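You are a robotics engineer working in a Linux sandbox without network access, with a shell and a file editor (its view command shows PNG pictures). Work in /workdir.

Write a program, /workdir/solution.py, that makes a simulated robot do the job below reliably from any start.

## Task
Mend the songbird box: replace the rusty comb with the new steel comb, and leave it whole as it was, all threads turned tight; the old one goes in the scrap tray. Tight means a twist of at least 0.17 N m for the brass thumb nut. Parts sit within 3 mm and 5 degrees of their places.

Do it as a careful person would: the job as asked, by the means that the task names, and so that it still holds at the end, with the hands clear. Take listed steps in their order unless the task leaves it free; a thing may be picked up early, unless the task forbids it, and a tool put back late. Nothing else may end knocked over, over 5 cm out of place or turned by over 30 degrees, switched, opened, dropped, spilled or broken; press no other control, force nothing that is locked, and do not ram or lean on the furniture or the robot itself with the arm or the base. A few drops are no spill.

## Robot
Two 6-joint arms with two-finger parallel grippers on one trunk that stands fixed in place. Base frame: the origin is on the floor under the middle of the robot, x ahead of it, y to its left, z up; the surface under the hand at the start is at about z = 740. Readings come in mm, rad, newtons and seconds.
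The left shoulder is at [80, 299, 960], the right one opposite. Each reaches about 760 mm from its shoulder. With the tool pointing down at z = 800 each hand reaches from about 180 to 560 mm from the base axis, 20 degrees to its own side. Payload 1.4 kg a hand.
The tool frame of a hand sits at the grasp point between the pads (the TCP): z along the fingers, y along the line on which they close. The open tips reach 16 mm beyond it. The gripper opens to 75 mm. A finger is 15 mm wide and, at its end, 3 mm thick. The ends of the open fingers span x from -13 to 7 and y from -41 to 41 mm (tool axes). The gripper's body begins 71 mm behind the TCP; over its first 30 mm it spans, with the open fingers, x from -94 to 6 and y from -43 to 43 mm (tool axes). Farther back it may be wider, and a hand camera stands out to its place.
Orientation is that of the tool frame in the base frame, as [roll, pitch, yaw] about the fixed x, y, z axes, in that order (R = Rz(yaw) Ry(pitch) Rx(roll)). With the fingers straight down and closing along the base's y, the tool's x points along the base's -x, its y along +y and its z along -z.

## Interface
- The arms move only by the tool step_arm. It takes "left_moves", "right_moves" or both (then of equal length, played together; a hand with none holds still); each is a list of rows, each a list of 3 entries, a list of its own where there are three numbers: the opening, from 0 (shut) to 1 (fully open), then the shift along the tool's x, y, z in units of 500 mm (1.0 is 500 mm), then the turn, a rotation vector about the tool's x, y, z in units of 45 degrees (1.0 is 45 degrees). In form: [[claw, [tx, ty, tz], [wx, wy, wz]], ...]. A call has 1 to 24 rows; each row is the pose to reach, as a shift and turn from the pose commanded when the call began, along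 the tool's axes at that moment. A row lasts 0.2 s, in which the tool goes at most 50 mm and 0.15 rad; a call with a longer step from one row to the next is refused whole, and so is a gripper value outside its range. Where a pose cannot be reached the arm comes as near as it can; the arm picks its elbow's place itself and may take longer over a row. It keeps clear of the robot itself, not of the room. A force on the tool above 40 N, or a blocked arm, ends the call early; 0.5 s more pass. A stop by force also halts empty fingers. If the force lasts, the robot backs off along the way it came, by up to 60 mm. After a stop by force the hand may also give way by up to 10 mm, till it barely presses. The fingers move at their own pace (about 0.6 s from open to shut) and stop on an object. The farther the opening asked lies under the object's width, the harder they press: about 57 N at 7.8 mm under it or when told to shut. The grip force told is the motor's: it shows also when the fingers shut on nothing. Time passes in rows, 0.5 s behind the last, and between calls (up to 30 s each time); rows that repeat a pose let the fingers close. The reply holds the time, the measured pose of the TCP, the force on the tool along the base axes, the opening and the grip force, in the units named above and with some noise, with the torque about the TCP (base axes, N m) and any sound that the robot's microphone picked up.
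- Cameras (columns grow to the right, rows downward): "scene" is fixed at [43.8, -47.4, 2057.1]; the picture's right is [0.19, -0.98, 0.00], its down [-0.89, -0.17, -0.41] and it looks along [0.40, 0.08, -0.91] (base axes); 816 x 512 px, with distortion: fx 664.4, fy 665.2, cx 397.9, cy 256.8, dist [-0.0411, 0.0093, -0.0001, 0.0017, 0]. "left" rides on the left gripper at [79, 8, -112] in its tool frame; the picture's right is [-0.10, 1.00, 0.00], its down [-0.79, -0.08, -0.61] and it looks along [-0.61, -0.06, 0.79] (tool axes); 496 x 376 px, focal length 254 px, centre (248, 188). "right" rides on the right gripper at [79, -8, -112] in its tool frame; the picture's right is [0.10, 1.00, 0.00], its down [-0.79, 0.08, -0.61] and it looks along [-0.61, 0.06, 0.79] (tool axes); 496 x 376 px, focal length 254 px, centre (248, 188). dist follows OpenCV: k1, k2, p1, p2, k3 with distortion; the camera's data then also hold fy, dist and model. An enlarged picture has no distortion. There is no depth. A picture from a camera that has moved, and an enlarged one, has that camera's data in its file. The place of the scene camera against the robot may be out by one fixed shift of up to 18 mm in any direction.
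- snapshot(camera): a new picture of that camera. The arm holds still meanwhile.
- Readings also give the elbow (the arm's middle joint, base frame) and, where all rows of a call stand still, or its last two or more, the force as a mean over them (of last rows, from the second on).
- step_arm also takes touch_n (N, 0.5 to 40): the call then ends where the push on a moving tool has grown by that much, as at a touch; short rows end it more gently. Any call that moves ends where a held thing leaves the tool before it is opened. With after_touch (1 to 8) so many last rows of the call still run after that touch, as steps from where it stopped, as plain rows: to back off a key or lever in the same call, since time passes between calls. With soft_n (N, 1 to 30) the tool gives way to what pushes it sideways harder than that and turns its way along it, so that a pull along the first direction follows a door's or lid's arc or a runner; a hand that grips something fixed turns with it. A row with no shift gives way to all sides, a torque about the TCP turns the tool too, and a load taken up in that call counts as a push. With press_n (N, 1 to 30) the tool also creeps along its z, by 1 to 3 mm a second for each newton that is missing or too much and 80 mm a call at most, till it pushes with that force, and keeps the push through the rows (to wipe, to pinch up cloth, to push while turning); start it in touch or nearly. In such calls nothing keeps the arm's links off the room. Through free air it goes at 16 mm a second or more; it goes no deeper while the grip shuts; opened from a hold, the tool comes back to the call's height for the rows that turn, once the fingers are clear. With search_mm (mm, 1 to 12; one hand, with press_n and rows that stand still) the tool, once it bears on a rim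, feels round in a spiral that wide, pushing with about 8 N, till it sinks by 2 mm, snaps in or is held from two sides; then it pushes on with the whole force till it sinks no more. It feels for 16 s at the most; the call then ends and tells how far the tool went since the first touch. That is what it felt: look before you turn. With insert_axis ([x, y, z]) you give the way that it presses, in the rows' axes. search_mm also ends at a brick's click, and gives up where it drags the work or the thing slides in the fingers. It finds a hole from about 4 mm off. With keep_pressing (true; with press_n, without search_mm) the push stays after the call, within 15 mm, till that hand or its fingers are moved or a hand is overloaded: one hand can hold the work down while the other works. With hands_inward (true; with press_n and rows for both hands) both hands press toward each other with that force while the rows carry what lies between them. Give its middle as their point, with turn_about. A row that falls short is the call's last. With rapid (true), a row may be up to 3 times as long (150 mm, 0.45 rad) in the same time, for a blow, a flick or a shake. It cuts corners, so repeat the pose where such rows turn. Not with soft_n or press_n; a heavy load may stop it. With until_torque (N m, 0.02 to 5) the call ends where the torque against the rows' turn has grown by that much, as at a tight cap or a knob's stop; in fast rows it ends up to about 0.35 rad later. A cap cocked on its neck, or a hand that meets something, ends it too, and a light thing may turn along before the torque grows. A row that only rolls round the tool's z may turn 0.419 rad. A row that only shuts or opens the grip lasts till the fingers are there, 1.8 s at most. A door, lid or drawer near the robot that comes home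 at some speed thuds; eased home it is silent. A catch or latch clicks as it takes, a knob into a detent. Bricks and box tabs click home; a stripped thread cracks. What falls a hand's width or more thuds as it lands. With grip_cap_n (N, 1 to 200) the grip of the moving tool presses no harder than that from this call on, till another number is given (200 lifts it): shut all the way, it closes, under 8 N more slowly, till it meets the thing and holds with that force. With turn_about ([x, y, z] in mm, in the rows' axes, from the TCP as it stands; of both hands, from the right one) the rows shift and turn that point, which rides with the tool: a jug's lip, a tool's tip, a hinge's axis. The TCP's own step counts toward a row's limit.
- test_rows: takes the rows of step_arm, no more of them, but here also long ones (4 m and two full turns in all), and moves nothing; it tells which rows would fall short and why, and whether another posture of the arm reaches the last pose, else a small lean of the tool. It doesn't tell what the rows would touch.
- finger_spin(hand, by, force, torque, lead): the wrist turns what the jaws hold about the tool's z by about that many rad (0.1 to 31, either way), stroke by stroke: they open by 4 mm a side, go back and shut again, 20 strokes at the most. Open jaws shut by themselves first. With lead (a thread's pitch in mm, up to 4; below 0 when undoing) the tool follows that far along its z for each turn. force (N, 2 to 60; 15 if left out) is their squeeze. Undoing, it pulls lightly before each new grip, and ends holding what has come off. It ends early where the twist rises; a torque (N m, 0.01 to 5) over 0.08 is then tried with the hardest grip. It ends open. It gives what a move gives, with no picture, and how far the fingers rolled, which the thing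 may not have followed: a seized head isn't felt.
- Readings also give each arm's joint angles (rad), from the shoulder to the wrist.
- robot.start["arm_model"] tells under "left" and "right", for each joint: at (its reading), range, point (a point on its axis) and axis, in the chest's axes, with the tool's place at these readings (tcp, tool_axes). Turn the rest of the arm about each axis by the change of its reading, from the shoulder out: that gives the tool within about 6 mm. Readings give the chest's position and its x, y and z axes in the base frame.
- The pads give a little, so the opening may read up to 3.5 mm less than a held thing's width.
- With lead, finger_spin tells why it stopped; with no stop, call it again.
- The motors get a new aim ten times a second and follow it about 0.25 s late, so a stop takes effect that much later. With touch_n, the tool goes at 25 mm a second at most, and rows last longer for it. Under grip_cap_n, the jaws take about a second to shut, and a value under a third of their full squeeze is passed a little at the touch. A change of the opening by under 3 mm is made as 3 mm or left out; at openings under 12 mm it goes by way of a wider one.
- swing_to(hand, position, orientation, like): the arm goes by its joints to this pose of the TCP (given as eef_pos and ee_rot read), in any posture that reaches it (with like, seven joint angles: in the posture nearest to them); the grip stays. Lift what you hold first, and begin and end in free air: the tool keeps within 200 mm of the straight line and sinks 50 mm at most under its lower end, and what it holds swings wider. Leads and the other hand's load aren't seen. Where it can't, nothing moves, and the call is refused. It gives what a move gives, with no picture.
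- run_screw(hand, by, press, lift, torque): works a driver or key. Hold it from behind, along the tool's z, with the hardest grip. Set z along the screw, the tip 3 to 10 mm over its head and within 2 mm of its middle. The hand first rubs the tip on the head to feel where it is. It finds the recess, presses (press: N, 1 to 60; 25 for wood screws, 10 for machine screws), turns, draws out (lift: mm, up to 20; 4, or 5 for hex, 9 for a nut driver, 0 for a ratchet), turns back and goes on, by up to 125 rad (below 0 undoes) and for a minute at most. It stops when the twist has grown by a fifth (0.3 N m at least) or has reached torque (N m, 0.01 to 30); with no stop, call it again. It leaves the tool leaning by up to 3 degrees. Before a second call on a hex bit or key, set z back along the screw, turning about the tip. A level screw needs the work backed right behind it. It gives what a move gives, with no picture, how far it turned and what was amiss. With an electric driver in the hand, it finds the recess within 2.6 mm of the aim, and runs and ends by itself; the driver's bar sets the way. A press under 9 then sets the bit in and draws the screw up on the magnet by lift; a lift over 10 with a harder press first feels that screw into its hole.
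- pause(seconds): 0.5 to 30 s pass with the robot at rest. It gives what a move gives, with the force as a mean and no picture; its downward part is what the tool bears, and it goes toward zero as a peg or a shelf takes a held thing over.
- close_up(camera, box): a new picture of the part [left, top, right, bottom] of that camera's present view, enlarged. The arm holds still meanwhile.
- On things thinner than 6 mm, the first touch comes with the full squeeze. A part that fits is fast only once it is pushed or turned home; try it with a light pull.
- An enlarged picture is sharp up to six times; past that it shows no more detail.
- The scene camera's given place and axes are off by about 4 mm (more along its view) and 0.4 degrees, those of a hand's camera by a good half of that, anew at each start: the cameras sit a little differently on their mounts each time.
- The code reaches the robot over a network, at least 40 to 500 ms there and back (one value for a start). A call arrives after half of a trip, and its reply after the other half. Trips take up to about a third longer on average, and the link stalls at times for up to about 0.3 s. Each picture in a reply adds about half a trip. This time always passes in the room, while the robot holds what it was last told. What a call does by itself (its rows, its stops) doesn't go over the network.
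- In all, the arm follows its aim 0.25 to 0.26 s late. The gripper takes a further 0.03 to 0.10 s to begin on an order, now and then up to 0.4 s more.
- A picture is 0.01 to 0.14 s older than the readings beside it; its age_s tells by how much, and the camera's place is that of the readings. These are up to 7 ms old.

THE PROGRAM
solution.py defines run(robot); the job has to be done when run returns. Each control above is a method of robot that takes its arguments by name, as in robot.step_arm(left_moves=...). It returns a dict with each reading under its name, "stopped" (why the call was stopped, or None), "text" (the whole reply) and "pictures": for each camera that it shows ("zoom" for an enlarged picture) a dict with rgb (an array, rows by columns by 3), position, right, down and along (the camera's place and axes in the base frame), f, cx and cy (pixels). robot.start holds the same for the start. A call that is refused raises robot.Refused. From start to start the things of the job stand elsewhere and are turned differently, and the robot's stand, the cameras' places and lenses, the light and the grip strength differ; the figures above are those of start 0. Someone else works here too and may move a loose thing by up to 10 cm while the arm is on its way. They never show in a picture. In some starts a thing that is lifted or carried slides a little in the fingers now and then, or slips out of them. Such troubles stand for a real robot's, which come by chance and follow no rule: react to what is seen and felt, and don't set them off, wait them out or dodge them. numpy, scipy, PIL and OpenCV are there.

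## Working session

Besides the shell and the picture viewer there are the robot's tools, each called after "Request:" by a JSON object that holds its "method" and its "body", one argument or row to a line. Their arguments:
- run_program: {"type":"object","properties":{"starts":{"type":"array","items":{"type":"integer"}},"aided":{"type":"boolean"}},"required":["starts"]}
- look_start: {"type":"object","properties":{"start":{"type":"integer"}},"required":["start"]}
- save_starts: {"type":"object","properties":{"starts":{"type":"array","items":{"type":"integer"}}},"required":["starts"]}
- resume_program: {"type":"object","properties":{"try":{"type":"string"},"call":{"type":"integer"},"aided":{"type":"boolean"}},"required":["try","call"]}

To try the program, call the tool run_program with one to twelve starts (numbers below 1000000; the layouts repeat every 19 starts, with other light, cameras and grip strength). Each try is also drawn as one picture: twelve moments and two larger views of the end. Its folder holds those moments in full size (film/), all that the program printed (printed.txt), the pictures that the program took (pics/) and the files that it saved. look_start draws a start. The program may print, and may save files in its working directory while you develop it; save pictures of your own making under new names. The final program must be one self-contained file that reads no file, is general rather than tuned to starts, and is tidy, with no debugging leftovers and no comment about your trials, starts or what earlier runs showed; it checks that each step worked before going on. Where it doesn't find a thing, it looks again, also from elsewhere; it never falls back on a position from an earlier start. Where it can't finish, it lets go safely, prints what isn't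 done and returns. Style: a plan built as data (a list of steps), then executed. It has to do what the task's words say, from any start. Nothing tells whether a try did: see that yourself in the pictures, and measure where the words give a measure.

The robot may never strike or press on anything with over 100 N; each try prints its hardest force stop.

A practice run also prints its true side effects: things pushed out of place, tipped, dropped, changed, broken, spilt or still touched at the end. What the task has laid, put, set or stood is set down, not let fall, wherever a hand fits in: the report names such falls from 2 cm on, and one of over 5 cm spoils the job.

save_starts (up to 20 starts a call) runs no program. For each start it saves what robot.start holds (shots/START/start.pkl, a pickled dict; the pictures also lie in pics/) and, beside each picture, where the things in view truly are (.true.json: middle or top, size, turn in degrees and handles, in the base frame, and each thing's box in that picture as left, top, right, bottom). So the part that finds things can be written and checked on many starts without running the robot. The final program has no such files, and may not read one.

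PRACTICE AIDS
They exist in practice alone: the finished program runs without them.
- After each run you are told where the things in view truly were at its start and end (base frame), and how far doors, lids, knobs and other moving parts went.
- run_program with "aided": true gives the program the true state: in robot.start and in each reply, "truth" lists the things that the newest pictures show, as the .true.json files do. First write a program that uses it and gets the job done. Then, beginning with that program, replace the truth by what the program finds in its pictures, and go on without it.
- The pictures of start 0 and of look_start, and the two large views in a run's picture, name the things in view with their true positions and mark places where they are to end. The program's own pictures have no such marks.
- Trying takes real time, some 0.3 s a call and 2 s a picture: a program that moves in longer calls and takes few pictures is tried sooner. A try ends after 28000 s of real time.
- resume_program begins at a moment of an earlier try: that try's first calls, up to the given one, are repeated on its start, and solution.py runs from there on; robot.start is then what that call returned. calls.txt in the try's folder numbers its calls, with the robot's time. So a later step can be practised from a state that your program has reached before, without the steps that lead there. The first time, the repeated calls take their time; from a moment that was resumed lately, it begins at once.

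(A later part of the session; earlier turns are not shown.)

```bash
cd /workdir && cat src/a_geom.py src/b_vis.py
```

```text
import collections
import contextlib
import itertools
import re

import cv2
import numpy as np
from scipy.spatial import ConvexHull
from scipy.spatial.transform import Rotation

DEG = np.pi / 180
X, Y, UP = np.eye(3)


# ---------------------------------------------------------------- poses

def rot(vector):
    return Rotation.from_rotvec(vector).as_matrix()


def rotvec(matrix):
    return Rotation.from_matrix(matrix[:3, :3]).as_rotvec()


def pose(position=(0, 0, 0), axes=None):
    T = np.eye(4)
    T[:3, 3] = position
    if axes is not None:
        T[:3, :3] = axes
    return T


def inv(T):
    return pose(-T[:3, :3].T @ T[:3, 3], T[:3, :3].T)


def apply(T, points):
    return np.asarray(points, float) @ T[:3, :3].T + T[:3, 3]


def nudge(x):
    """The pose for a shift x[:3] and a rotation vector x[3:]."""
    return pose(x[:3], rot(x[3:]))


def as_nudge(T):
    return np.r_[T[:3, 3], rotvec(T)]


def level(x, y, z, yaw=0.0):
    return pose((x, y, z), rot([0, 0, yaw * DEG]))


def heading(T):
    return np.arctan2(T[1, 0] - T[0, 1], T[0, 0] + T[1, 1]) / DEG


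def lean(T):
    return np.arccos(np.clip(T[2, 2], -1, 1)) / DEG


def wrap(degrees, period=360.0):
    return (degrees + period / 2) % period - period / 2


def raised(T, height):
    return pose((0, 0, height)) @ T


def tool(position=(0, 0, 0), yaw=0.0, pitch=0.0):
    """A hand that faces along yaw, its fingers swung forward from straight down by pitch."""
    return pose(position, rot([0, 0, yaw * DEG]) @ rot([0, -pitch * DEG, 0]) @ np.diag([-1.0, 1, -1]))


def unit(v):
    return v / np.linalg.norm(v, axis=-1, keepdims=True)


def turning(a, b):
    """The shortest rotation that takes the direction a to b."""
    axis = np.cross(a, b)
    sine = np.linalg.norm(axis)
    return rot(np.arctan2(sine, np.dot(a, b)) * (axis / sine if sine > 1e-9 else Y))


def spread(shift, turn):
    """Covariance of a pose from its errors in mm and degrees, one number or one per axis each."""
    return np.diag(np.r_[np.broadcast_to(shift, 3), np.broadcast_to(turn, 3) * DEG] ** 2 + 1e-12)


def adjoint(T):
    """Carries a small nudge from the frame T into the frame that T is given in."""
    A = np.zeros((6, 6))
    A[:3, :3] = A[3:, 3:] = T[:3, :3]
    A[:3, 3:] = np.cross(T[:3, 3], T[:3, :3].T).T
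    return A


# ---------------------------------------------------------------- shapes

def line(a, b, step):
    a, b = np.asarray(a, float), np.asarray(b, float)
    n = max(2, int(np.linalg.norm(b - a) / step))
    share = (np.arange(n)[:, None] + 0.5) / n
    return a + share * (b - a), np.tile(unit(b - a), (n, 1))


class Solid:
    """A convex body. It hides what lies behind it and shows no edges."""

    skin = 0.12

    def __init__(self, corners):
        self.corners = np.asarray(corners, float)
        self.planes = np.unique(np.round(ConvexHull(self.corners).equations, 6), axis=0)

    def edges(self, eye, step):
        return []

    def hides(self, eye, points):
        start = self.planes[:, :3] @ eye + self.planes[:, 3] + self.skin
        slope = (points - eye) @ self.planes[:, :3].T
        with np.errstate(divide="ignore", invalid="ignore"):
            t = -start / slope
        enter = np.where(slope < 0, t, 0).max(axis=1)
        leave = np.where(slope >= 0, t, 1).min(axis=1)
        return enter < np.minimum(leave, 1)


class Block(Solid):
    """A cuboid from the corner low to the corner high; with rounded edges only its outline shows."""

    def __init__(self, low, high, rounding=0.0):
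        self.low, self.high = np.array(low, float) + rounding, np.array(high, float) - rounding
        self.rounding = rounding
        corners = [[(self.low, self.high)[(k >> i) & 1][i] for i in range(3)] for k in range(8)]
        if rounding:
            ways = unit(np.array([w for w in np.ndindex(3, 3, 3) if w != (1, 1, 1)]) - 1.0)
            corners = [c + rounding * w for c in np.array(corners) for w in ways]
        super().__init__(corners)

    def edges(self, eye, step):
        found, ends = [], (self.low, self.high)
        for i, j, k in ((0, 1, 2), (1, 2, 0), (2, 0, 1)):
            for u, v in np.ndindex(2, 2):
                a = np.zeros(3)
                a[i], a[j], a[k] = self.low[i], ends[u][j], ends[v][k]
                b = a.copy()
                b[i] = self.high[i]
                facing = [(eye[m] - a[m]) * (2 * s - 1) > self.rounding for m, s in ((j, u), (k, v))]
                if not any(facing) or (self.rounding and all(facing)) or b[i] - a[i] < 1:
                    continue
                out = unit(np.cross(b - a, eye - a))
                out *= self.rounding * np.sign(out[j] * (2 * u - 1) + out[k] * (2 * v - 1))
                found.append(line(a + out, b + out, step))
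        return found


class Circle:
    """A level circular edge, such as the rim of a hole."""

    def __init__(self, x, y, z, radius):
        self.centre, self.radius = np.array([x, y, z], float), radius
        self.corners = self.edges(None, radius / 2)[0][0]

    def edges(self, eye, step):
        a = np.linspace(0, 2 * np.pi, max(12, int(2 * np.pi * self.radius / step)), endpoint=False)
        out = np.c_[np.cos(a), np.sin(a), 0 * a]
        return [(self.centre + self.radius * out, np.cross([0, 0, 1], out))]

    def hides(self, eye, points):
        return np.zeros(len(points), bool)


class Drum(Solid):
    """An upright cylinder; rims tells which of its foot and top show as edges."""

    def __init__(self, x, y, foot, top, radius, rims=(True, True), sides=True):
        self.rims = [Circle(x, y, z, radius) for z in (foot, top)]
        self.shown, self.sides, self.radius = rims, sides, radius
        super().__init__(np.vstack([rim.edges(None, radius / 5)[0][0] for rim in self.rims]))

    def edges(self, eye, step):
        found = [rim.edges(eye, step)[0] for rim, shown in zip(self.rims, self.shown) if shown]
        away = (eye - self.rims[0].centre)[:2]
        distance = np.linalg.norm(away)
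        if self.sides and distance > 1.5 * self.radius:
            for sign in (-1, 1):
                a = np.arctan2(away[1], away[0]) + sign * np.arccos(self.radius / distance)
                out = self.radius * np.array([np.cos(a), np.sin(a), 0])
                found.append(line(self.rims[0].centre + out, self.rims[1].centre + out, step))
        return found


class Ball(Solid):
    """A ball of radius 1 round the origin."""

    skin = 0.0

    def __init__(self):
        super().__init__(unit(np.array([w for w in np.ndindex(3, 3, 3) if w != (1, 1, 1)]) - 1.0))

    def edges(self, eye, step):
        near = 1 / np.linalg.norm(eye)
        points, along = Circle(0, 0, near, np.sqrt(1 - near ** 2)).edges(eye, step)[0]
        axes = turning(UP, eye)
        return [(points @ axes.T, along @ axes.T)]


class Placed:
    """A piece of a shape, stretched by scale and then put at T."""

    def __init__(self, piece, T, scale=(1, 1, 1)):
        self.piece, self.map, self.scale = piece, T @ np.diag([*scale, 1.0]), np.mean(scale)
        self.back = np.linalg.inv(self.map)
        self.corners = apply(self.map, piece.corners)

    def edges(self, eye, step):
        return [(apply(self.map, points), unit(along @ self.map[:3, :3].T))
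                for points, along in self.piece.edges(apply(self.back, eye), step / self.scale)]

    def hides(self, eye, points):
        return self.piece.hides(apply(self.back, eye), apply(self.back, points))


class Lines:
    """Straight edges given by their ends."""

    def __init__(self, *ends):
        self.ends = np.array(ends, float)
        self.corners = self.ends.reshape(-1, 3)

    def edges(self, eye, step):
        return [line(a, b, step) for a, b in self.ends]

    def hides(self, eye, points):
        return np.zeros(len(points), bool)


# ---------------------------------------------------------------- pictures

class View:
    """One picture; mount is the camera's pose in the frame that things are located in."""

    def __init__(self, picture, mount, blockers=()):
        self.rgb, self.mount = picture["rgb"], mount
        self.f, self.centre = float(picture["f"]), np.array([picture["cx"], picture["cy"]]) - 0.5
        self.tone = np.log(cv2.GaussianBlur(self.rgb.astype(np.float32), (0, 0), 0.7) + 12)
        self.free, self.cache = np.ones(self.rgb.shape[:2], np.uint8), {}
        self.blank(blockers)
        gx, gy = (cv2.Sobel(self.tone, cv2.CV_32F, i, 1 - i) / 8 for i in (1, 0))
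        self.tensor = [cv2.GaussianBlur((a * b).sum(2), (0, 0), 0.8) for a, b in ((gx, gx), (gy, gy), (gx, gy))]
        energy = (self.tensor[0] + self.tensor[1])[self.free > 0]
        self.grain = np.sqrt(np.percentile(energy, 35)) if energy.size else 0.0

    def blank(self, bodies):
        """Leaves out what these convex bodies, given by their corners, cover."""
        free = np.ones_like(self.free)
        for corners in bodies:
            cv2.fillConvexPoly(free, cv2.convexHull(np.int32(self.pixels(corners))), 0)
        self.free &= cv2.erode(free, np.ones((7, 7), np.uint8), borderValue=0)

    def reduced(self, factor):
        """The same view with pixels that are larger by a whole factor."""
        rows, columns = np.array(self.free.shape) // factor
        shrink = lambda image: cv2.resize(np.float32(image[:rows * factor, :columns * factor]), (columns, rows),
                                          interpolation=cv2.INTER_AREA)
        cx, cy = (self.centre + 0.5) / factor
        view = View(dict(rgb=shrink(self.rgb), f=self.f / factor, cx=cx, cy=cy), self.mount)
        view.free &= shrink(self.free) > 0.9
        return view

    def pixels(self, points):
        local = apply(inv(self.mount), points)
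        return local[..., :2] / np.maximum(local[..., 2:], 1) * self.f + self.centre

    @staticmethod
    def read(image, pixels):
        flat = np.float32(pixels).reshape(-1, pixels.shape[-2], 2)
        out = cv2.remap(image, flat, None, cv2.INTER_LINEAR, borderMode=cv2.BORDER_CONSTANT)
        return out.reshape(pixels.shape[:-1] + image.shape[2:])

    def shows(self, pixels):
        return self.read(self.free * np.float32(1), pixels) > 0.99

    def tint(self, corners):
        """The shares of red and blue in the colour of what a convex body covers."""
        cover = np.zeros_like(self.free)
        cv2.fillConvexPoly(cover, cv2.convexHull(np.int32(self.pixels(corners))), 1)
        colours = self.rgb[cover & self.free > 0]
        colour = np.median(colours, axis=0) if len(colours) else np.zeros(3)
        return colour[::2] / max(colour.sum(), 1)

    def flow(self, blur):
        """Edge direction as a doubled angle, of length 1 at a clear edge and near 0 in clutter."""
        if 0 not in self.cache:
            xx, yy, xy = self.tensor
            scale = self.free / (xx + yy + (2.5 * self.grain) ** 2 + 1e-4)
            self.cache[0] = np.float32(np.dstack([(xx - yy) * scale, 2 * xy * scale]))
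        if blur not in self.cache:
            self.cache[blur] = cv2.GaussianBlur(self.cache[0], (0, 0), blur) * np.float32(max(1, blur / 1.6))
        return self.cache[blur]


class Marks:
    """Points on the edges of a shape that a view would show, were the shape at T."""

    def __init__(self, view, shape, T, others, gap, whole=False):
        self.view = view
        eye = apply(inv(T), view.mount[:3, 3])
        middle = np.vstack([part.corners for part in shape]).mean(axis=0)
        step = gap * np.linalg.norm(eye - middle) / view.f
        edges = [edge for part in shape for edge in part.edges(eye, step)]
        points, along = (np.vstack([edge[i] for edge in edges]) for i in (0, 1))
        edge_of = np.concatenate([np.full(len(edge[0]), i) for i, edge in enumerate(edges)])
        keep = np.ones(len(points), bool)
        for other, place in [(shape, T), *others]:
            to_other = inv(place) @ T
            for part in other:
                keep &= ~part.hides(apply(to_other, eye), apply(to_other, points))
        pixels = view.pixels(apply(T, points))
        way = view.pixels(apply(T, points + 0.1 * step * along)) - pixels
        keep &= (whole or view.shows(pixels)) & (np.linalg.norm(way, axis=1) > 0.02 * gap)
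        self.points, self.edge_of, self.way = points[keep], edge_of[keep], unit(way[keep])
        self.normal = self.way[:, ::-1] * [-1, 1]

    def agreement(self, moved, blur):
        """How well edges in the picture run under each point, for sets of the points in the camera's frame."""
        pixels = moved[..., :2] / np.maximum(moved[..., 2:], 1) * self.view.f + self.view.centre
        flow, (nx, ny) = self.view.read(self.view.flow(blur), pixels), np.float32(self.normal.T)
        return flow[..., 0] * (nx * nx - ny * ny) + flow[..., 1] * (2 * nx * ny)

    def support(self, T, nudges, blur):
        """The summed agreement for each nudge of T."""
        local = inv(self.view.mount) @ T
        axes, shifts = np.float32(local[:3, :3] @ rot(nudges[:, 3:])), np.float32(apply(local, nudges[:, :3]))
        return self.agreement(np.float32(self.points) @ axes.transpose(0, 2, 1) + shifts[:, None], blur).sum(axis=1)

    def likeness(self, T, shifts, blur):
        """A score for each shift of T that is high only where the edges of all directions agree."""
        local = inv(self.view.mount) @ T
        moved = np.float32(apply(local, self.points)) + np.float32(shifts @ local[:3, :3].T)[:, None]
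        weights = np.float32(self.way @ [[1, 0.7, 0, -0.7], [0, 0.7, 1, 0.7]]) ** 6
        means = self.agreement(moved, blur) @ weights / (weights.sum(axis=0) + 1)
        shares = np.sqrt(weights.sum(axis=0) + 1e-6)
        return np.log(np.maximum(means, 0.03)) @ shares / shares.sum()

    def measure(self, T, reach):
        """The way to the nearest clear edge across each point, its weight, and its slope by a nudge of T."""
        view = self.view
        pixels = view.pixels(apply(T, self.points))
        across = np.arange(-reach - 2, reach + 2.01, 0.5)
        grid = pixels[:, None] + across[:, None] * self.normal[:, None]
        profile = sum(view.read(view.tone, grid + k * self.way[:, None]) for k in (-1.5, 0, 1.5)) / 3
        free = view.shows(grid)
        slope = (profile[:, 2:] - profile[:, :-2]) * (free[:, 2:] & free[:, :-2])[..., None]
        joined = (self.edge_of[1:] == self.edge_of[:-1]) & ((self.way[1:] * self.way[:-1]).sum(1) > 0.98)
        pooled, count = slope.copy(), np.ones(len(slope))
        for here, there in ((slice(1, None), slice(None, -1)), (slice(None, -1), slice(1, None))):
            pooled[here] += slope[there] * joined[:, None, None]
            count[here] += joined
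        strength = np.linalg.norm(pooled, axis=2) / count[:, None]
        before, here, after = strength[:, :-2], strength[:, 1:-1], strength[:, 2:]
        clear = here ** 2 / (here ** 2 + (1.5 * view.grain) ** 2 + 4e-5)
        merit = ((here > before) & (here >= after)) * clear * here ** 0.3 * np.exp(-(across[2:-2] / reach) ** 2)
        at = np.arange(len(merit)), merit.argmax(axis=1)
        bend = np.minimum(before[at] - 2 * here[at] + after[at], -1e-9)
        offset = across[2:-2][at[1]] + np.clip(0.25 * (before[at] - after[at]) / bend, -0.5, 0.5)
        weight = clear[at] ** 2 * (merit[at] > 0)
        rates = [((view.pixels(apply(T @ nudge(1e-4 * e), self.points)) - pixels) * self.normal).sum(1) * 1e4
                 for e in np.eye(6)]
        return offset, weight, np.array(rates).T


class Fit:
    """A shape laid onto the edges in some views, from the guess T with covariance cov (in the shape's axes)."""

    def __init__(self, views, shape, T, cov, others=(), search=True):
        self.views, self.shape, self.others = views, shape, others
        self.guess, self.prior = T, np.linalg.inv(cov)
        self.T, self.cov, self.score, self.share, self.count = T, cov, 0.0, 0.0, 0
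        starts = self.search(cov) if search else [T]
        results = [result for result in map(self.refine, starts) if result]
        if results:
            self.score, self.share, self.count, self.T, self.cov = max(results, key=lambda result: result[0])
        self.merit = (self.score + 0.25 * self.count) / (self.count + 30)

    def marks(self, T, gap):
        found = [Marks(view, self.shape, T, self.others, gap) for view in self.views]
        return [marks for marks in found if len(marks.points) > 2]

    def evidence(self):
        """The support with each stretch of the picture counted once, by which quite different poses compare."""
        total = 0.0
        for marks in self.marks(self.T, 2):
            offset, weight, _ = marks.measure(self.T, 2)
            cells = np.unique(marks.view.pixels(apply(self.T, marks.points)) // 5, axis=0, return_inverse=True)[1].ravel()
            total += (np.bincount(cells, weight * np.exp(-offset ** 2) - 0.3) / np.bincount(cells)).sum()
        return total

    def search(self, cov):
        """A few distinct poses with good support, by sampling round the guess ever more finely."""
        marks = self.marks(self.guess, 5)
        if not marks:
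            return []
        rates = np.vstack([m.measure(self.guess, 1)[2] for m in marks])
        metric = rates.T @ rates / len(rates)
        blur = float(np.clip(np.sqrt(np.trace(metric @ cov)) / 3, 1, 8))
        random = np.random.default_rng(0)
        pool = np.vstack([np.zeros(6), random.normal(size=(2500, 6)) @ np.linalg.cholesky(cov).T * 1.2])
        for last in (False, False, False, False, True):
            value = sum(m.support(self.guess, pool, round(blur, 1)) for m in marks)
            value -= 0.002 * len(rates) * np.einsum("ni,ij,nj->n", pool, self.prior, pool)
            if last:
                break
            step = np.linalg.cholesky(np.linalg.inv(2 * self.prior + metric / (0.6 * blur) ** 2))
            best = self.distinct(pool, value, metric, 0.7 * blur, 24)
            pool = np.vstack([best, np.repeat(best, 50, axis=0) + random.normal(size=(50 * len(best), 6)) @ step.T])
            blur = max(1.0, blur * 0.62)
        return [self.guess @ nudge(x) for x in self.distinct(pool, value, metric, 2.0, 3)]

    @staticmethod
    def distinct(pool, value, metric, apart, count):
        pool, chosen = pool[np.argsort(-value)[:600]], []
        while len(pool) and len(chosen) < count:
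            chosen.append(pool[0])
            pool = pool[np.einsum("ni,ij,nj->n", pool - pool[0], metric, pool - pool[0]) > apart ** 2]
        return np.array(chosen)

    def refine(self, T):
        for reach in (4, 3, 2, 2):
            marks = self.marks(T, 3)
            if not marks:
                return None
            offset, weight, rates = (np.concatenate(x) for x in zip(*(m.measure(T, reach) for m in marks)))
            away, x = as_nudge(inv(self.guess) @ T), np.zeros(6)
            for _ in range(6):
                miss = offset - rates @ x
                w = 0.3 * weight / (1 + (miss / (0.35 * reach)) ** 2) ** 2
                info = rates.T @ (rates * w[:, None]) + self.prior
                x = np.linalg.solve(info, rates.T @ (w * offset) - self.prior @ away)
            T = T @ nudge(x)
        hits, away = weight * np.exp(-(miss / 0.8) ** 2), as_nudge(inv(self.guess) @ T)
        return (hits - 0.25).sum() - 0.5 * away @ self.prior @ away, hits.mean(), len(hits), T, np.linalg.inv(info)
```

```bash
cd /workdir && cat src/c_hand.py src/d_parts.py
```

```text
# ---------------------------------------------------------------- the arm

TABLE = 740.0
FULL_OPENING = 75.0
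TIP = 15.5
JOINTS = [0, 1, 3, 4, 5, 6]
FINGER_EDGES = np.array([
    [(6.0, 2.6, 16), (5.8, 7.2, -9)], [(6.0, 8.9, -15), (5.6, 22.1, -46)], [(5.8, 0.4, 15.4), (5.8, 2, 15.4)],
    [(3.8, 0, 15), (-3.2, 0, 15)], [(-6.1, 0, 14), (-22.5, 0, -6)], [(-22.5, 0, -8), (-35.8, 0, -31)]])
FINGER_BODIES = [
    np.array([(6, 0, 15.4), (6, 2.6, 15.4), (-5, 0, 15), (-5, 2.6, 15), (6, 8, -12), (6, 0, -12), (-24, 0, -8),
              (-24, 8, -12)]),
    np.array([(6, 8, -12), (6, 0, -12), (-23, 0, -7), (-62, 0, -75), (6, 0, -64), (6, 26, -52), (6, 26, -64),
              (-62, 26, -75)])]


def gripper_bodies(width):
    """Corners of convex bodies that cover what the hand's camera sees of its own gripper."""
    bodies = [(body + [0, width / 2, 0]) * [1, side, 1] for body in FINGER_BODIES for side in (-1, 1)]
    slide = [(x, width / 2 + y, z) for x in (7, -20) for y in (-37, 28) for z in (-61, -85)]
    rail = [(7, y, z) for y in (-47, 47) for z in (-70, -125)]
    return bodies + [np.array(slide), np.array(rail)]


def finger_outline(width):
    return [Lines(*[(ends + [0, width / 2, 0]) * [1, side, 1] for ends in FINGER_EDGES for side in (-1, 1)])]


class Trouble(Exception):
    """A step did not work."""


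class Kinematics:
    def __init__(self, model, chest):
        self.at, self.limits = np.array(model["at"])[JOINTS], np.array(model["range"])[JOINTS]
        self.points = np.array(model["point"])[JOINTS] + chest
        self.axes = unit(np.array(model["axis"])[JOINTS])
        self.tool = pose(np.add(model["tcp"], chest), Rotation.from_matrix(np.transpose(model["tool_axes"])).as_matrix())
        self.limits += [0.03, -0.03]
        self.limits[2, 0] = 0.25

    def forward(self, q):
        """The tool's pose, and its nudges (in its own axes) per radian of each joint."""
        T, points, axes = np.eye(4), [], []
        for point, axis, turn in zip(self.points, self.axes, rot(self.axes * (q - self.at)[:, None])):
            points.append(apply(T, point))
            axes.append(T[:3, :3] @ axis)
            T = T @ pose(point - turn @ point, turn)
        T, axes = T @ self.tool, np.array(axes)
        return T, np.hstack([np.cross(axes, T[:3, 3] - points) @ T[:3, :3], axes @ T[:3, :3]]).T

    def inverse(self, T, near=(0, 0.5, 1.3, 0.9, 1.57, 0), bend=0.0):
        """Joint angles for the pose T, with the elbow bent by bend at least, and by how many mm they miss it."""
        q, (low, high) = np.array(near), self.limits.T.copy()
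        low[2] = max(low[2], bend)
        scale = np.array([1, 1, 1, 200, 200, 200])
        for _ in range(50):
            now, rates = self.forward(q)
            miss, rates = as_nudge(inv(now) @ T) * scale, rates * scale[:, None]
            if np.linalg.norm(miss) < 0.05:
                break
            slope = rates.T @ miss
            rates = rates * ~((q <= low) & (slope < 0) | (q >= high) & (slope > 0))
            step = np.linalg.solve(rates.T @ rates + (5 + 120 * np.linalg.norm(miss)) * np.eye(6), rates.T @ miss)
            if np.abs(step).max() < 1e-4:
                break
            q = np.clip(q + step * min(1, 0.4 / np.abs(step).max()), low, high)
        return q, np.linalg.norm(miss)

    def room(self, T):
        """Radians left to the nearest joint limit at the pose T; below zero where it is out of reach."""
        q, miss = self.inverse(T)
        gaps = np.minimum(q - self.limits[:, 0], self.limits[:, 1] - q) * [1, 1, 0.5, 1, 1, 1]
        return gaps.min() if miss < 0.3 else -miss / 200


class Calibration:
    """A Kalman filter for where the hand truly is beside its readings, and for the places of things.

    Each joint has an offset that varies smoothly with its angle and its load. What that leaves
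    unexplained is a local error, which is forgotten as the hand moves away.
    """

    LOCAL = spread(0.9, 0.2)
    OWN = 36

    def __init__(self, kinematics):
        self.kinematics, self.places, self.slots = kinematics, {}, {}
        joint = np.array([[0.8, 1.5, 1.5, 1.5, 1.5, 4.0], [0.5, 1, 1, 1, 0.7, 0.4], [0.5, 1, 1, 1, 0.7, 0.4],
                          [0, 4, 8, 12, 8, 0]]).ravel() * DEG
        self.x = np.zeros(self.OWN)
        self.P = np.diag(np.r_[joint ** 2, np.diag(self.LOCAL), np.diag(spread((1.5, 3, 1.5), 0.3))])
        self.last = None

    def place(self, name, T, cov):
        """Notes a thing at T and forgets what was known of it."""
        if name not in self.slots:
            self.slots[name] = slice(len(self.x), len(self.x) + 6)
            self.x, self.P = np.pad(self.x, (0, 6)), np.pad(self.P, (0, 6))
        slot, self.places[name] = self.slots[name], T
        self.P[slot], self.P[:, slot] = 0, 0
        self.P[slot, slot] = cov

    def loosen(self, name, cov):
        self.P[self.slots[name], self.slots[name]] += cov

    def features(self, q):
        T, rates = self.kinematics.forward(q)
        load = -T[2, :3] @ (rates[:3] + np.cross(rates[3:].T, [-40, 0, -120]).T) / 1000
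        swing = q - [0.2, 0.5, 1.4, 1.0, 1.57, 0]
        terms = (np.ones(6), np.sin(swing), np.cos(swing) - 1, load - [0, 0.42, 0.3, 0.05, 0, 0])
        return T, rates, np.hstack([np.diag(term) for term in terms])

    def error(self, q):
        """The true pose of the hand in the frame of its reading."""
        T, _, features = self.features(q)
        return inv(T) @ self.kinematics.forward(q + features @ self.x[:24])[0] @ nudge(self.x[24:30] + self.x[30:36])

    def moved(self, reading):
        if self.last is not None:
            step = as_nudge(inv(self.last) @ reading)
            keep = np.exp(-(np.linalg.norm(step[:3]) + 150 * np.linalg.norm(step[3:])) / 250)
            self.x[24:30] *= keep
            self.P[24:30] *= keep
            self.P[:, 24:30] *= keep
            self.P[24:30, 24:30] += (1 - keep ** 2) * self.LOCAL
        self.last = reading

    def expect(self, name, q, reading):
        """A thing's pose in the hand's frame, its covariance, and its slope by the filter's state."""
        T = inv(reading @ self.error(q)) @ self.places[name]
        _, rates, features = self.features(q)
        carry, H = adjoint(inv(T)), np.zeros((6, len(self.x)))
        H[:, :self.OWN] = -carry @ np.hstack([rates @ features, np.eye(6), np.eye(6)])
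        H[:, self.slots[name]] = np.eye(6)
        return T, H @ self.P @ H.T + carry @ spread(0.15, 0.08) @ carry.T, H

    def learn(self, fit, H):
        """Takes over a fit that began from what expect gave."""
        gain = self.P @ H.T @ fit.prior
        self.x += gain @ as_nudge(inv(fit.guess) @ fit.T)
        self.P -= gain @ (np.linalg.inv(fit.prior) - fit.cov) @ gain.T
        for name, slot in self.slots.items():
            self.places[name] = self.places[name] @ nudge(self.x[slot])
        self.x[self.OWN:] = 0


class Arm:
    """One arm, moved and measured in true coordinates."""

    def __init__(self, robot, side):
        self.robot, self.side = robot, side
        self.kinematics = Kinematics(robot.start["arm_model"][side], np.array(robot.start["chest position"]))
        self.calibration = Calibration(self.kinematics)
        self.take(robot.start)
        self.aim, self.opening = self.reading, self.width
        picture = robot.start["pictures"][side]
        self.mount = inv(self.reading) @ camera_pose(picture)
        self.f, self.middle = picture["f"], np.array(picture["rgb"].shape[1::-1]) / 2

    def take(self, reply):
        get = lambda name: reply[f"{self.side}_{name}"]
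        self.reply, self.text, self.stopped = reply, reply["text"], reply["stopped"]
        self.reading = pose(get("eef_pos"), Rotation.from_euler("xyz", get("ee_rot")).as_matrix())
        self.q, self.width = np.array(get("joint angles"))[JOINTS], get("gripper_width")
        self.force = np.array(reply.get(f"{self.side}_mean force", get("contact_force")))
        self.torque = np.array(get("ft_torque"))
        self.calibration.moved(self.reading)

    @property
    def T(self):
        return self.reading @ self.calibration.error(self.q)

    def as_read(self, T):
        """The reading at which the hand is truly at T."""
        reading = T @ inv(self.calibration.error(self.q))
        q = self.kinematics.inverse(reading)[0]
        q = self.kinematics.inverse(T @ inv(self.calibration.error(q)), q)[0]
        return T @ inv(self.calibration.error(q))

    def room(self, T):
        return self.kinematics.room(self.as_read(T))

    def reachable(self, aims):
        """The aims, each drawn back within the joints' ranges."""
        q, kept = self.q, []
        for aim in aims:
            q, miss = self.kinematics.inverse(aim, q)
            kept.append(aim if miss < 0.3 else self.kinematics.forward(q)[0])
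        return kept

    def send(self, aims, openings=None, **options):
        """Plays the aims, one a row. After a stop or a pressing call the aim is where the hand is."""
        rows, aims = [], self.reachable(aims)
        for aim, self.opening in zip(aims, openings or [self.opening] * len(aims)):
            x = as_nudge(inv(self.aim) @ aim)
            rows.append([min(1.0, self.opening / FULL_OPENING), list(x[:3] / 500), list(x[3:] / (45 * DEG))])
        self.take(self.robot.step_arm(**{f"{self.side}_moves": rows}, **options))
        row = re.search(r"stopped in row (\d+).*lies on the row's line", self.stopped or "")
        if row:
            start, end = [self.aim, *aims][int(row[1]) - 1:int(row[1]) + 1]
            scale = np.array([1, 1, 1, 100, 100, 100])
            way, got = (as_nudge(inv(start) @ T) for T in (end, self.reading))
            self.aim = start @ nudge(way * ((way * scale) @ (got * scale)) / max((way * scale) @ (way * scale), 1e-6))
        else:
            self.aim = self.reading if self.stopped or "out of reach" in self.text or "press_n" in options else aims[-1]

    def glide(self, goals, pace=30.0, rest=1, **options):
        """Runs straight through the goals (as read), pace mm a row; slower where the arm falls short."""
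        aims, last = [], self.aim
        for goal in goals:
            x = as_nudge(inv(last) @ goal)
            n = int(max(np.linalg.norm(x[:3]) / pace, np.linalg.norm(x[3:]) / min(0.13, pace / 150))) + 1
            aims += [last @ nudge(x * (k + 1) / n) for k in range(n)]
            last = goal
        aims += [last] * rest
        for first in range(0, len(aims), 24):
            self.send(aims[first:first + 24], **options)
            short = re.search(r"out of reach.*?row (\d+)", self.text)
            if short and not self.stopped and pace > 8:
                return self.glide(aims[first + int(short[1]) - 1:], pace / 2, 0, **options)
            self.stopped = self.stopped or short and "the pose is out of reach"
            if self.stopped:
                break

    def go(self, *goals, **options):
        self.glide([self.as_read(goal) for goal in goals], **options)

    def settle(self, goal, within=0.6, tries=5):
        """Creeps to the goal against the joints' friction."""
        wanted = self.as_read(goal)
        for _ in range(tries):
            miss = as_nudge(inv(self.reading) @ wanted)
            if np.linalg.norm(miss[:3]) < within:
                break
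            self.send([self.aim @ nudge(0.6 * miss)] * 2)

    def set_opening(self, width, **options):
        self.opening = width
        self.send([self.aim] * 3, **options)

    def picture(self, box):
        if box is None:
            return self.robot.snapshot(camera=self.side)["pictures"][self.side]
        return self.robot.close_up(camera=self.side, box=[int(round(v)) for v in box])["pictures"]["zoom"]

    def view(self, box=None, bare=False):
        """What the hand's camera shows, or a part of it enlarged, in the hand's frame. Grainy pictures are averaged."""
        pictures = []
        while True:
            pictures.append(self.picture(box))
            mean = np.mean([picture["rgb"] for picture in pictures], axis=0)
            view = View({**pictures[0], "rgb": mean}, self.mount, () if bare else gripper_bodies(self.width))
            if view.grain < 0.026 or len(pictures) == 3:
                log(f"    grain {view.grain:.3f} of {len(pictures)}") if len(pictures) > 1 else 0 #dev
                return view

    def close_up(self, point, radius):
        """An enlarged picture of what lies within radius of a point in the hand's frame."""
        seen = apply(inv(self.mount), point)
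        half = np.clip(radius * self.f / max(seen[2], 1), self.middle[1] / 6, self.middle[1]) * self.middle / self.middle[1]
        centre = np.clip(seen[:2] / max(seen[2], 1) * self.f + self.middle, half, 2 * self.middle - half)
        return self.view([*centre - half, *centre + half])


def camera_pose(picture):
    axes = np.transpose([picture["right"], picture["down"], picture["along"]])
    return pose(picture["position"], Rotation.from_matrix(axes).as_matrix())


# ---------------------------------------------------------------- the box and its parts
# Every frame has its origin under the middle of the thing. On the box, the label faces -x and the studs stand at +y.

def tipped(y, z, degrees):
    return pose((0, y, z), rot([degrees * DEG, 0, 0]))


def placed(shape, T):
    return [Placed(piece, T) for piece in shape]


STUD_X, STUD_Y, STUD_TOP, POST_TOP = 27.0, 56.0, 73.5, 121.0
THREAD_PITCH = 0.8
TIGHT, TIGHT_ENOUGH = 0.29, 0.21  # N m: the 0.17 asked for, with room for the error of the reading
DOWN = 2.0  # a nut that stands less high over its seat may be bearing on the bar
SUNK = 2.5  # one that comes tight this far under its seat is upside down
LOOSE = 4.0  # one that stands higher may have left the thread
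BASE = [Block((-64, -93, 0), (64, 93, 26), 5)]
POST = [Drum(0, 0, 33, POST_TOP, 3)]
WORKS = [Block((-45.5, -74.7, 26), (45.5, 74.7, 33), 0.8), Block((-36, 5.6, 33.8), (36, 22.5, 50.7), 8.44),
         Drum(16.2, -47.3, 33, 46.8, 20, (False, True)), Drum(-26, -40, 33, 36.7, 13, (False, True)),
         Block((-38.8, 47, 33), (38.8, 65, 41)), *[Drum(x, STUD_Y, 41, 72.4, 2.55) for x in (-STUD_X, STUD_X)]]
TRAY_RIMS = [Lines(*[[(13 - a, y, z), (a - 13, y, z)] for y in (-b, b)], *[[(x, 13 - b, z), (x, b - 13, z)] for x in (-a, a)])
             for a, b, z in ((64.7, 54.6, 21.5), (60.8, 51, 0))]
TRAY_FLOOR = 4.0
BRASS, GILT, WOOD, RUST, STEEL = (0.57, 0.05), (0.54, 0.07), (0.51, 0.16), (0.65, 0.08), (0.4, 0.26)


# A way to take a part: the point between the pads, the axis they close along (None: any across z) and their reading.
Pinch = collections.namedtuple("Pinch", "point axis width")


def pinching(point, yaw, pitch, bank, depth):
    """A hand that has the point between its pads, depth beyond the TCP; bank leans it towards one finger."""
    return level(*point, yaw) @ pose(axes=rot(bank * DEG * X)) @ tool(pitch=pitch) @ pose(-depth * UP)


class Thing:
    """A shape that looks the same when turned by symmetry degrees (0: by any).

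    Fallen over, it lies with one of the directions ups on top. Tint is the colour of the shape's first piece.
    Clarity is below 1 where its edges are faint.
    """

    def __init__(self, shape, symmetry, ups=(), tint=None, clarity=1.0):
        self.shape, self.symmetry, self.tint, self.clarity = shape, symmetry, tint, clarity
        self.corners = np.vstack([piece.corners for piece in shape])
        self.low, self.high = self.corners.min(axis=0), self.corners.max(axis=0)
        self.middle, self.radius = (self.low + self.high) / 2, np.linalg.norm(self.high - self.low) / 2
        self.bulk = [(piece.corners.min(axis=0), piece.corners.max(axis=0)) for piece in shape]
        self.rests = [self.resting(turning(up, UP)) for up in (UP, *ups)]

    def resting(self, axes):
        """Its pose with these axes, standing on z = 0 with its middle over the origin."""
        return pose((*-(axes @ self.middle)[:2], -(self.corners @ axes[2]).min()), axes)

    def span(self, T):
        """The heights of its lowest and highest points at T."""
        heights = apply(T, self.corners)[:, 2]
        return heights.min(), heights.max()

    def off_colour(self, fit):
        """How far the colour under a fit is from the thing's own."""
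        if self.tint is None:
            return 0.0
        return np.linalg.norm(fit.views[-1].tint(apply(fit.T, self.shape[0].corners)) - self.tint)

    def gap(self, T, points):
        """The least distance from the points to the thing at T."""
        local = apply(inv(T), points)
        return min(np.linalg.norm(local - np.clip(local, low, high), axis=1).min() for low, high in self.bulk)


class Part(Thing):
    """A part of the box.

    It is taken by the first of its pinches, the fingertips no lower than floor. On the box the hand faces along yaw
    with pitch. Raised by free, it is off what it sits on; raised by entry, it begins to fit.
    """

    def __init__(self, shape, seat, pinches, floor, yaw, pitch, entry, free, squeeze=200, along=0, **looks):
        super().__init__(shape, **looks)
        self.seat, self.pinches, self.floor = pose(seat), [Pinch(*pinch) for pinch in pinches], floor
        self.grip, self.width = self.pinches[0].point[2], self.pinches[0].width
        self.yaw, self.pitch, self.entry, self.free = yaw, pitch, entry, free
        self.squeeze, self.along = squeeze, along

    def grasp(self, yaw, pitch, bank=0.0, along=0.0):
        """The hand's pose in the frame of the upright part."""
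        depth = TIP - (self.grip - self.floor - 5.8 * np.sin(pitch * DEG)) / np.cos(pitch * DEG)
        return pinching(apply(level(0, 0, self.grip, yaw), along * X), yaw, pitch, bank, depth)


def holes(*heights):
    return [Circle(x, 0, z, 3.3) for x in (-STUD_X, STUD_X) for z in heights]


def nut(x):
    return Part([Drum(0, 0, 4, 14, 12.4), Drum(0, 0, 0, 4, 7), Circle(0, 0, 14, 2.75), Circle(0, 0, 0, 4.2)],
                (x, STUD_Y, 63), [(9 * UP, None, 23.3)], floor=2, yaw=0, pitch=13, entry=10.5, free=10.5,
                symmetry=0, ups=(X, -UP), tint=BRASS)


def comb(pitch, along, tint):
    return Part([Block((-39, -9, 0), (39, 9, 13)), Block((-34.9, -32.4, 0.5), (34.9, -9, 3.4)), *holes(0, 13)],
                (0, STUD_Y, 41), [(9.5 * UP, Y, 17.2), ((0, -11.7, 2), Y, 40.5), (6.5 * UP, UP, 12.2)],
                floor=5, yaw=0, pitch=pitch, entry=32.5, free=32.5, along=along,
                symmetry=360, ups=(-UP, -Y), tint=tint)


PARTS = {
    "dome": Part([Drum(0, 0, 82.8, 94.3, 9), Circle(0, 0, 96, 6.9), Drum(0, 0, 0.4, 48, 38, (True, False)),
                  Placed(Ball(), pose(48 * UP), (37.8, 37.8, 34))],
                 (0, 0, 94), [(89 * UP, None, 17)], floor=82, yaw=0, pitch=27, entry=5, free=58, squeeze=35,
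                 symmetry=0, ups=[X], tint=BRASS, clarity=0.7),
    "bird": Part([Drum(0, 0, 0, 12.5, 9.5), Placed(Ball(), tipped(0.5, 24.9, -27), (8.6, 13.8, 8.3)),
                  Placed(Ball(), tipped(-11, 35.2, 0), (6.6, 6.6, 6.6)),
                  Placed(Block((-3.7, -5.6, -1), (3.7, 5.6, 1)), tipped(19.2, 18.4, -12))],
                 (0, 0, 111), [(7.5 * UP, None, 17.8)], floor=2.8, yaw=-90, pitch=28, entry=10, free=10,
                 symmetry=360, ups=(X, -X), tint=GILT, clarity=0.85),
    "cover": Part([Block((-53, -82, 0), (53, 82, 68)), Circle(0, 0, 73, 43.3), Circle(0, 0, 73, 39.4),
                   Drum(0, 0, 68, 84, 16)],
                  (0, 0, 26), [(78 * UP, None, 31)], floor=71, yaw=0, pitch=22, entry=35, free=95,
                  symmetry=180, ups=(X, Y), tint=WOOD),
    "near nut": nut(-STUD_X),
    "far nut": nut(STUD_X),
    "bar": Part([Block((-38.9, -8, 0), (38.9, 8, 9)), *holes(0, 9)],
                (0, STUD_Y, 54), [(6 * UP, Y, 15), (4.5 * UP, UP, 8.2)], floor=2.6, yaw=0, pitch=15, entry=19.5,
                free=19.5, symmetry=180, ups=[Y], tint=BRASS),
    "rusty comb": comb(pitch=36, along=-20, tint=RUST),
    "steel comb": comb(pitch=15, along=0, tint=STEEL),
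}
THINGS = {
    "box": Thing(BASE + POST + WORKS, 180),
    "tray": Thing([*TRAY_RIMS, Solid(np.vstack([rim.corners for rim in TRAY_RIMS]))], 180),
    **PARTS,
}
```

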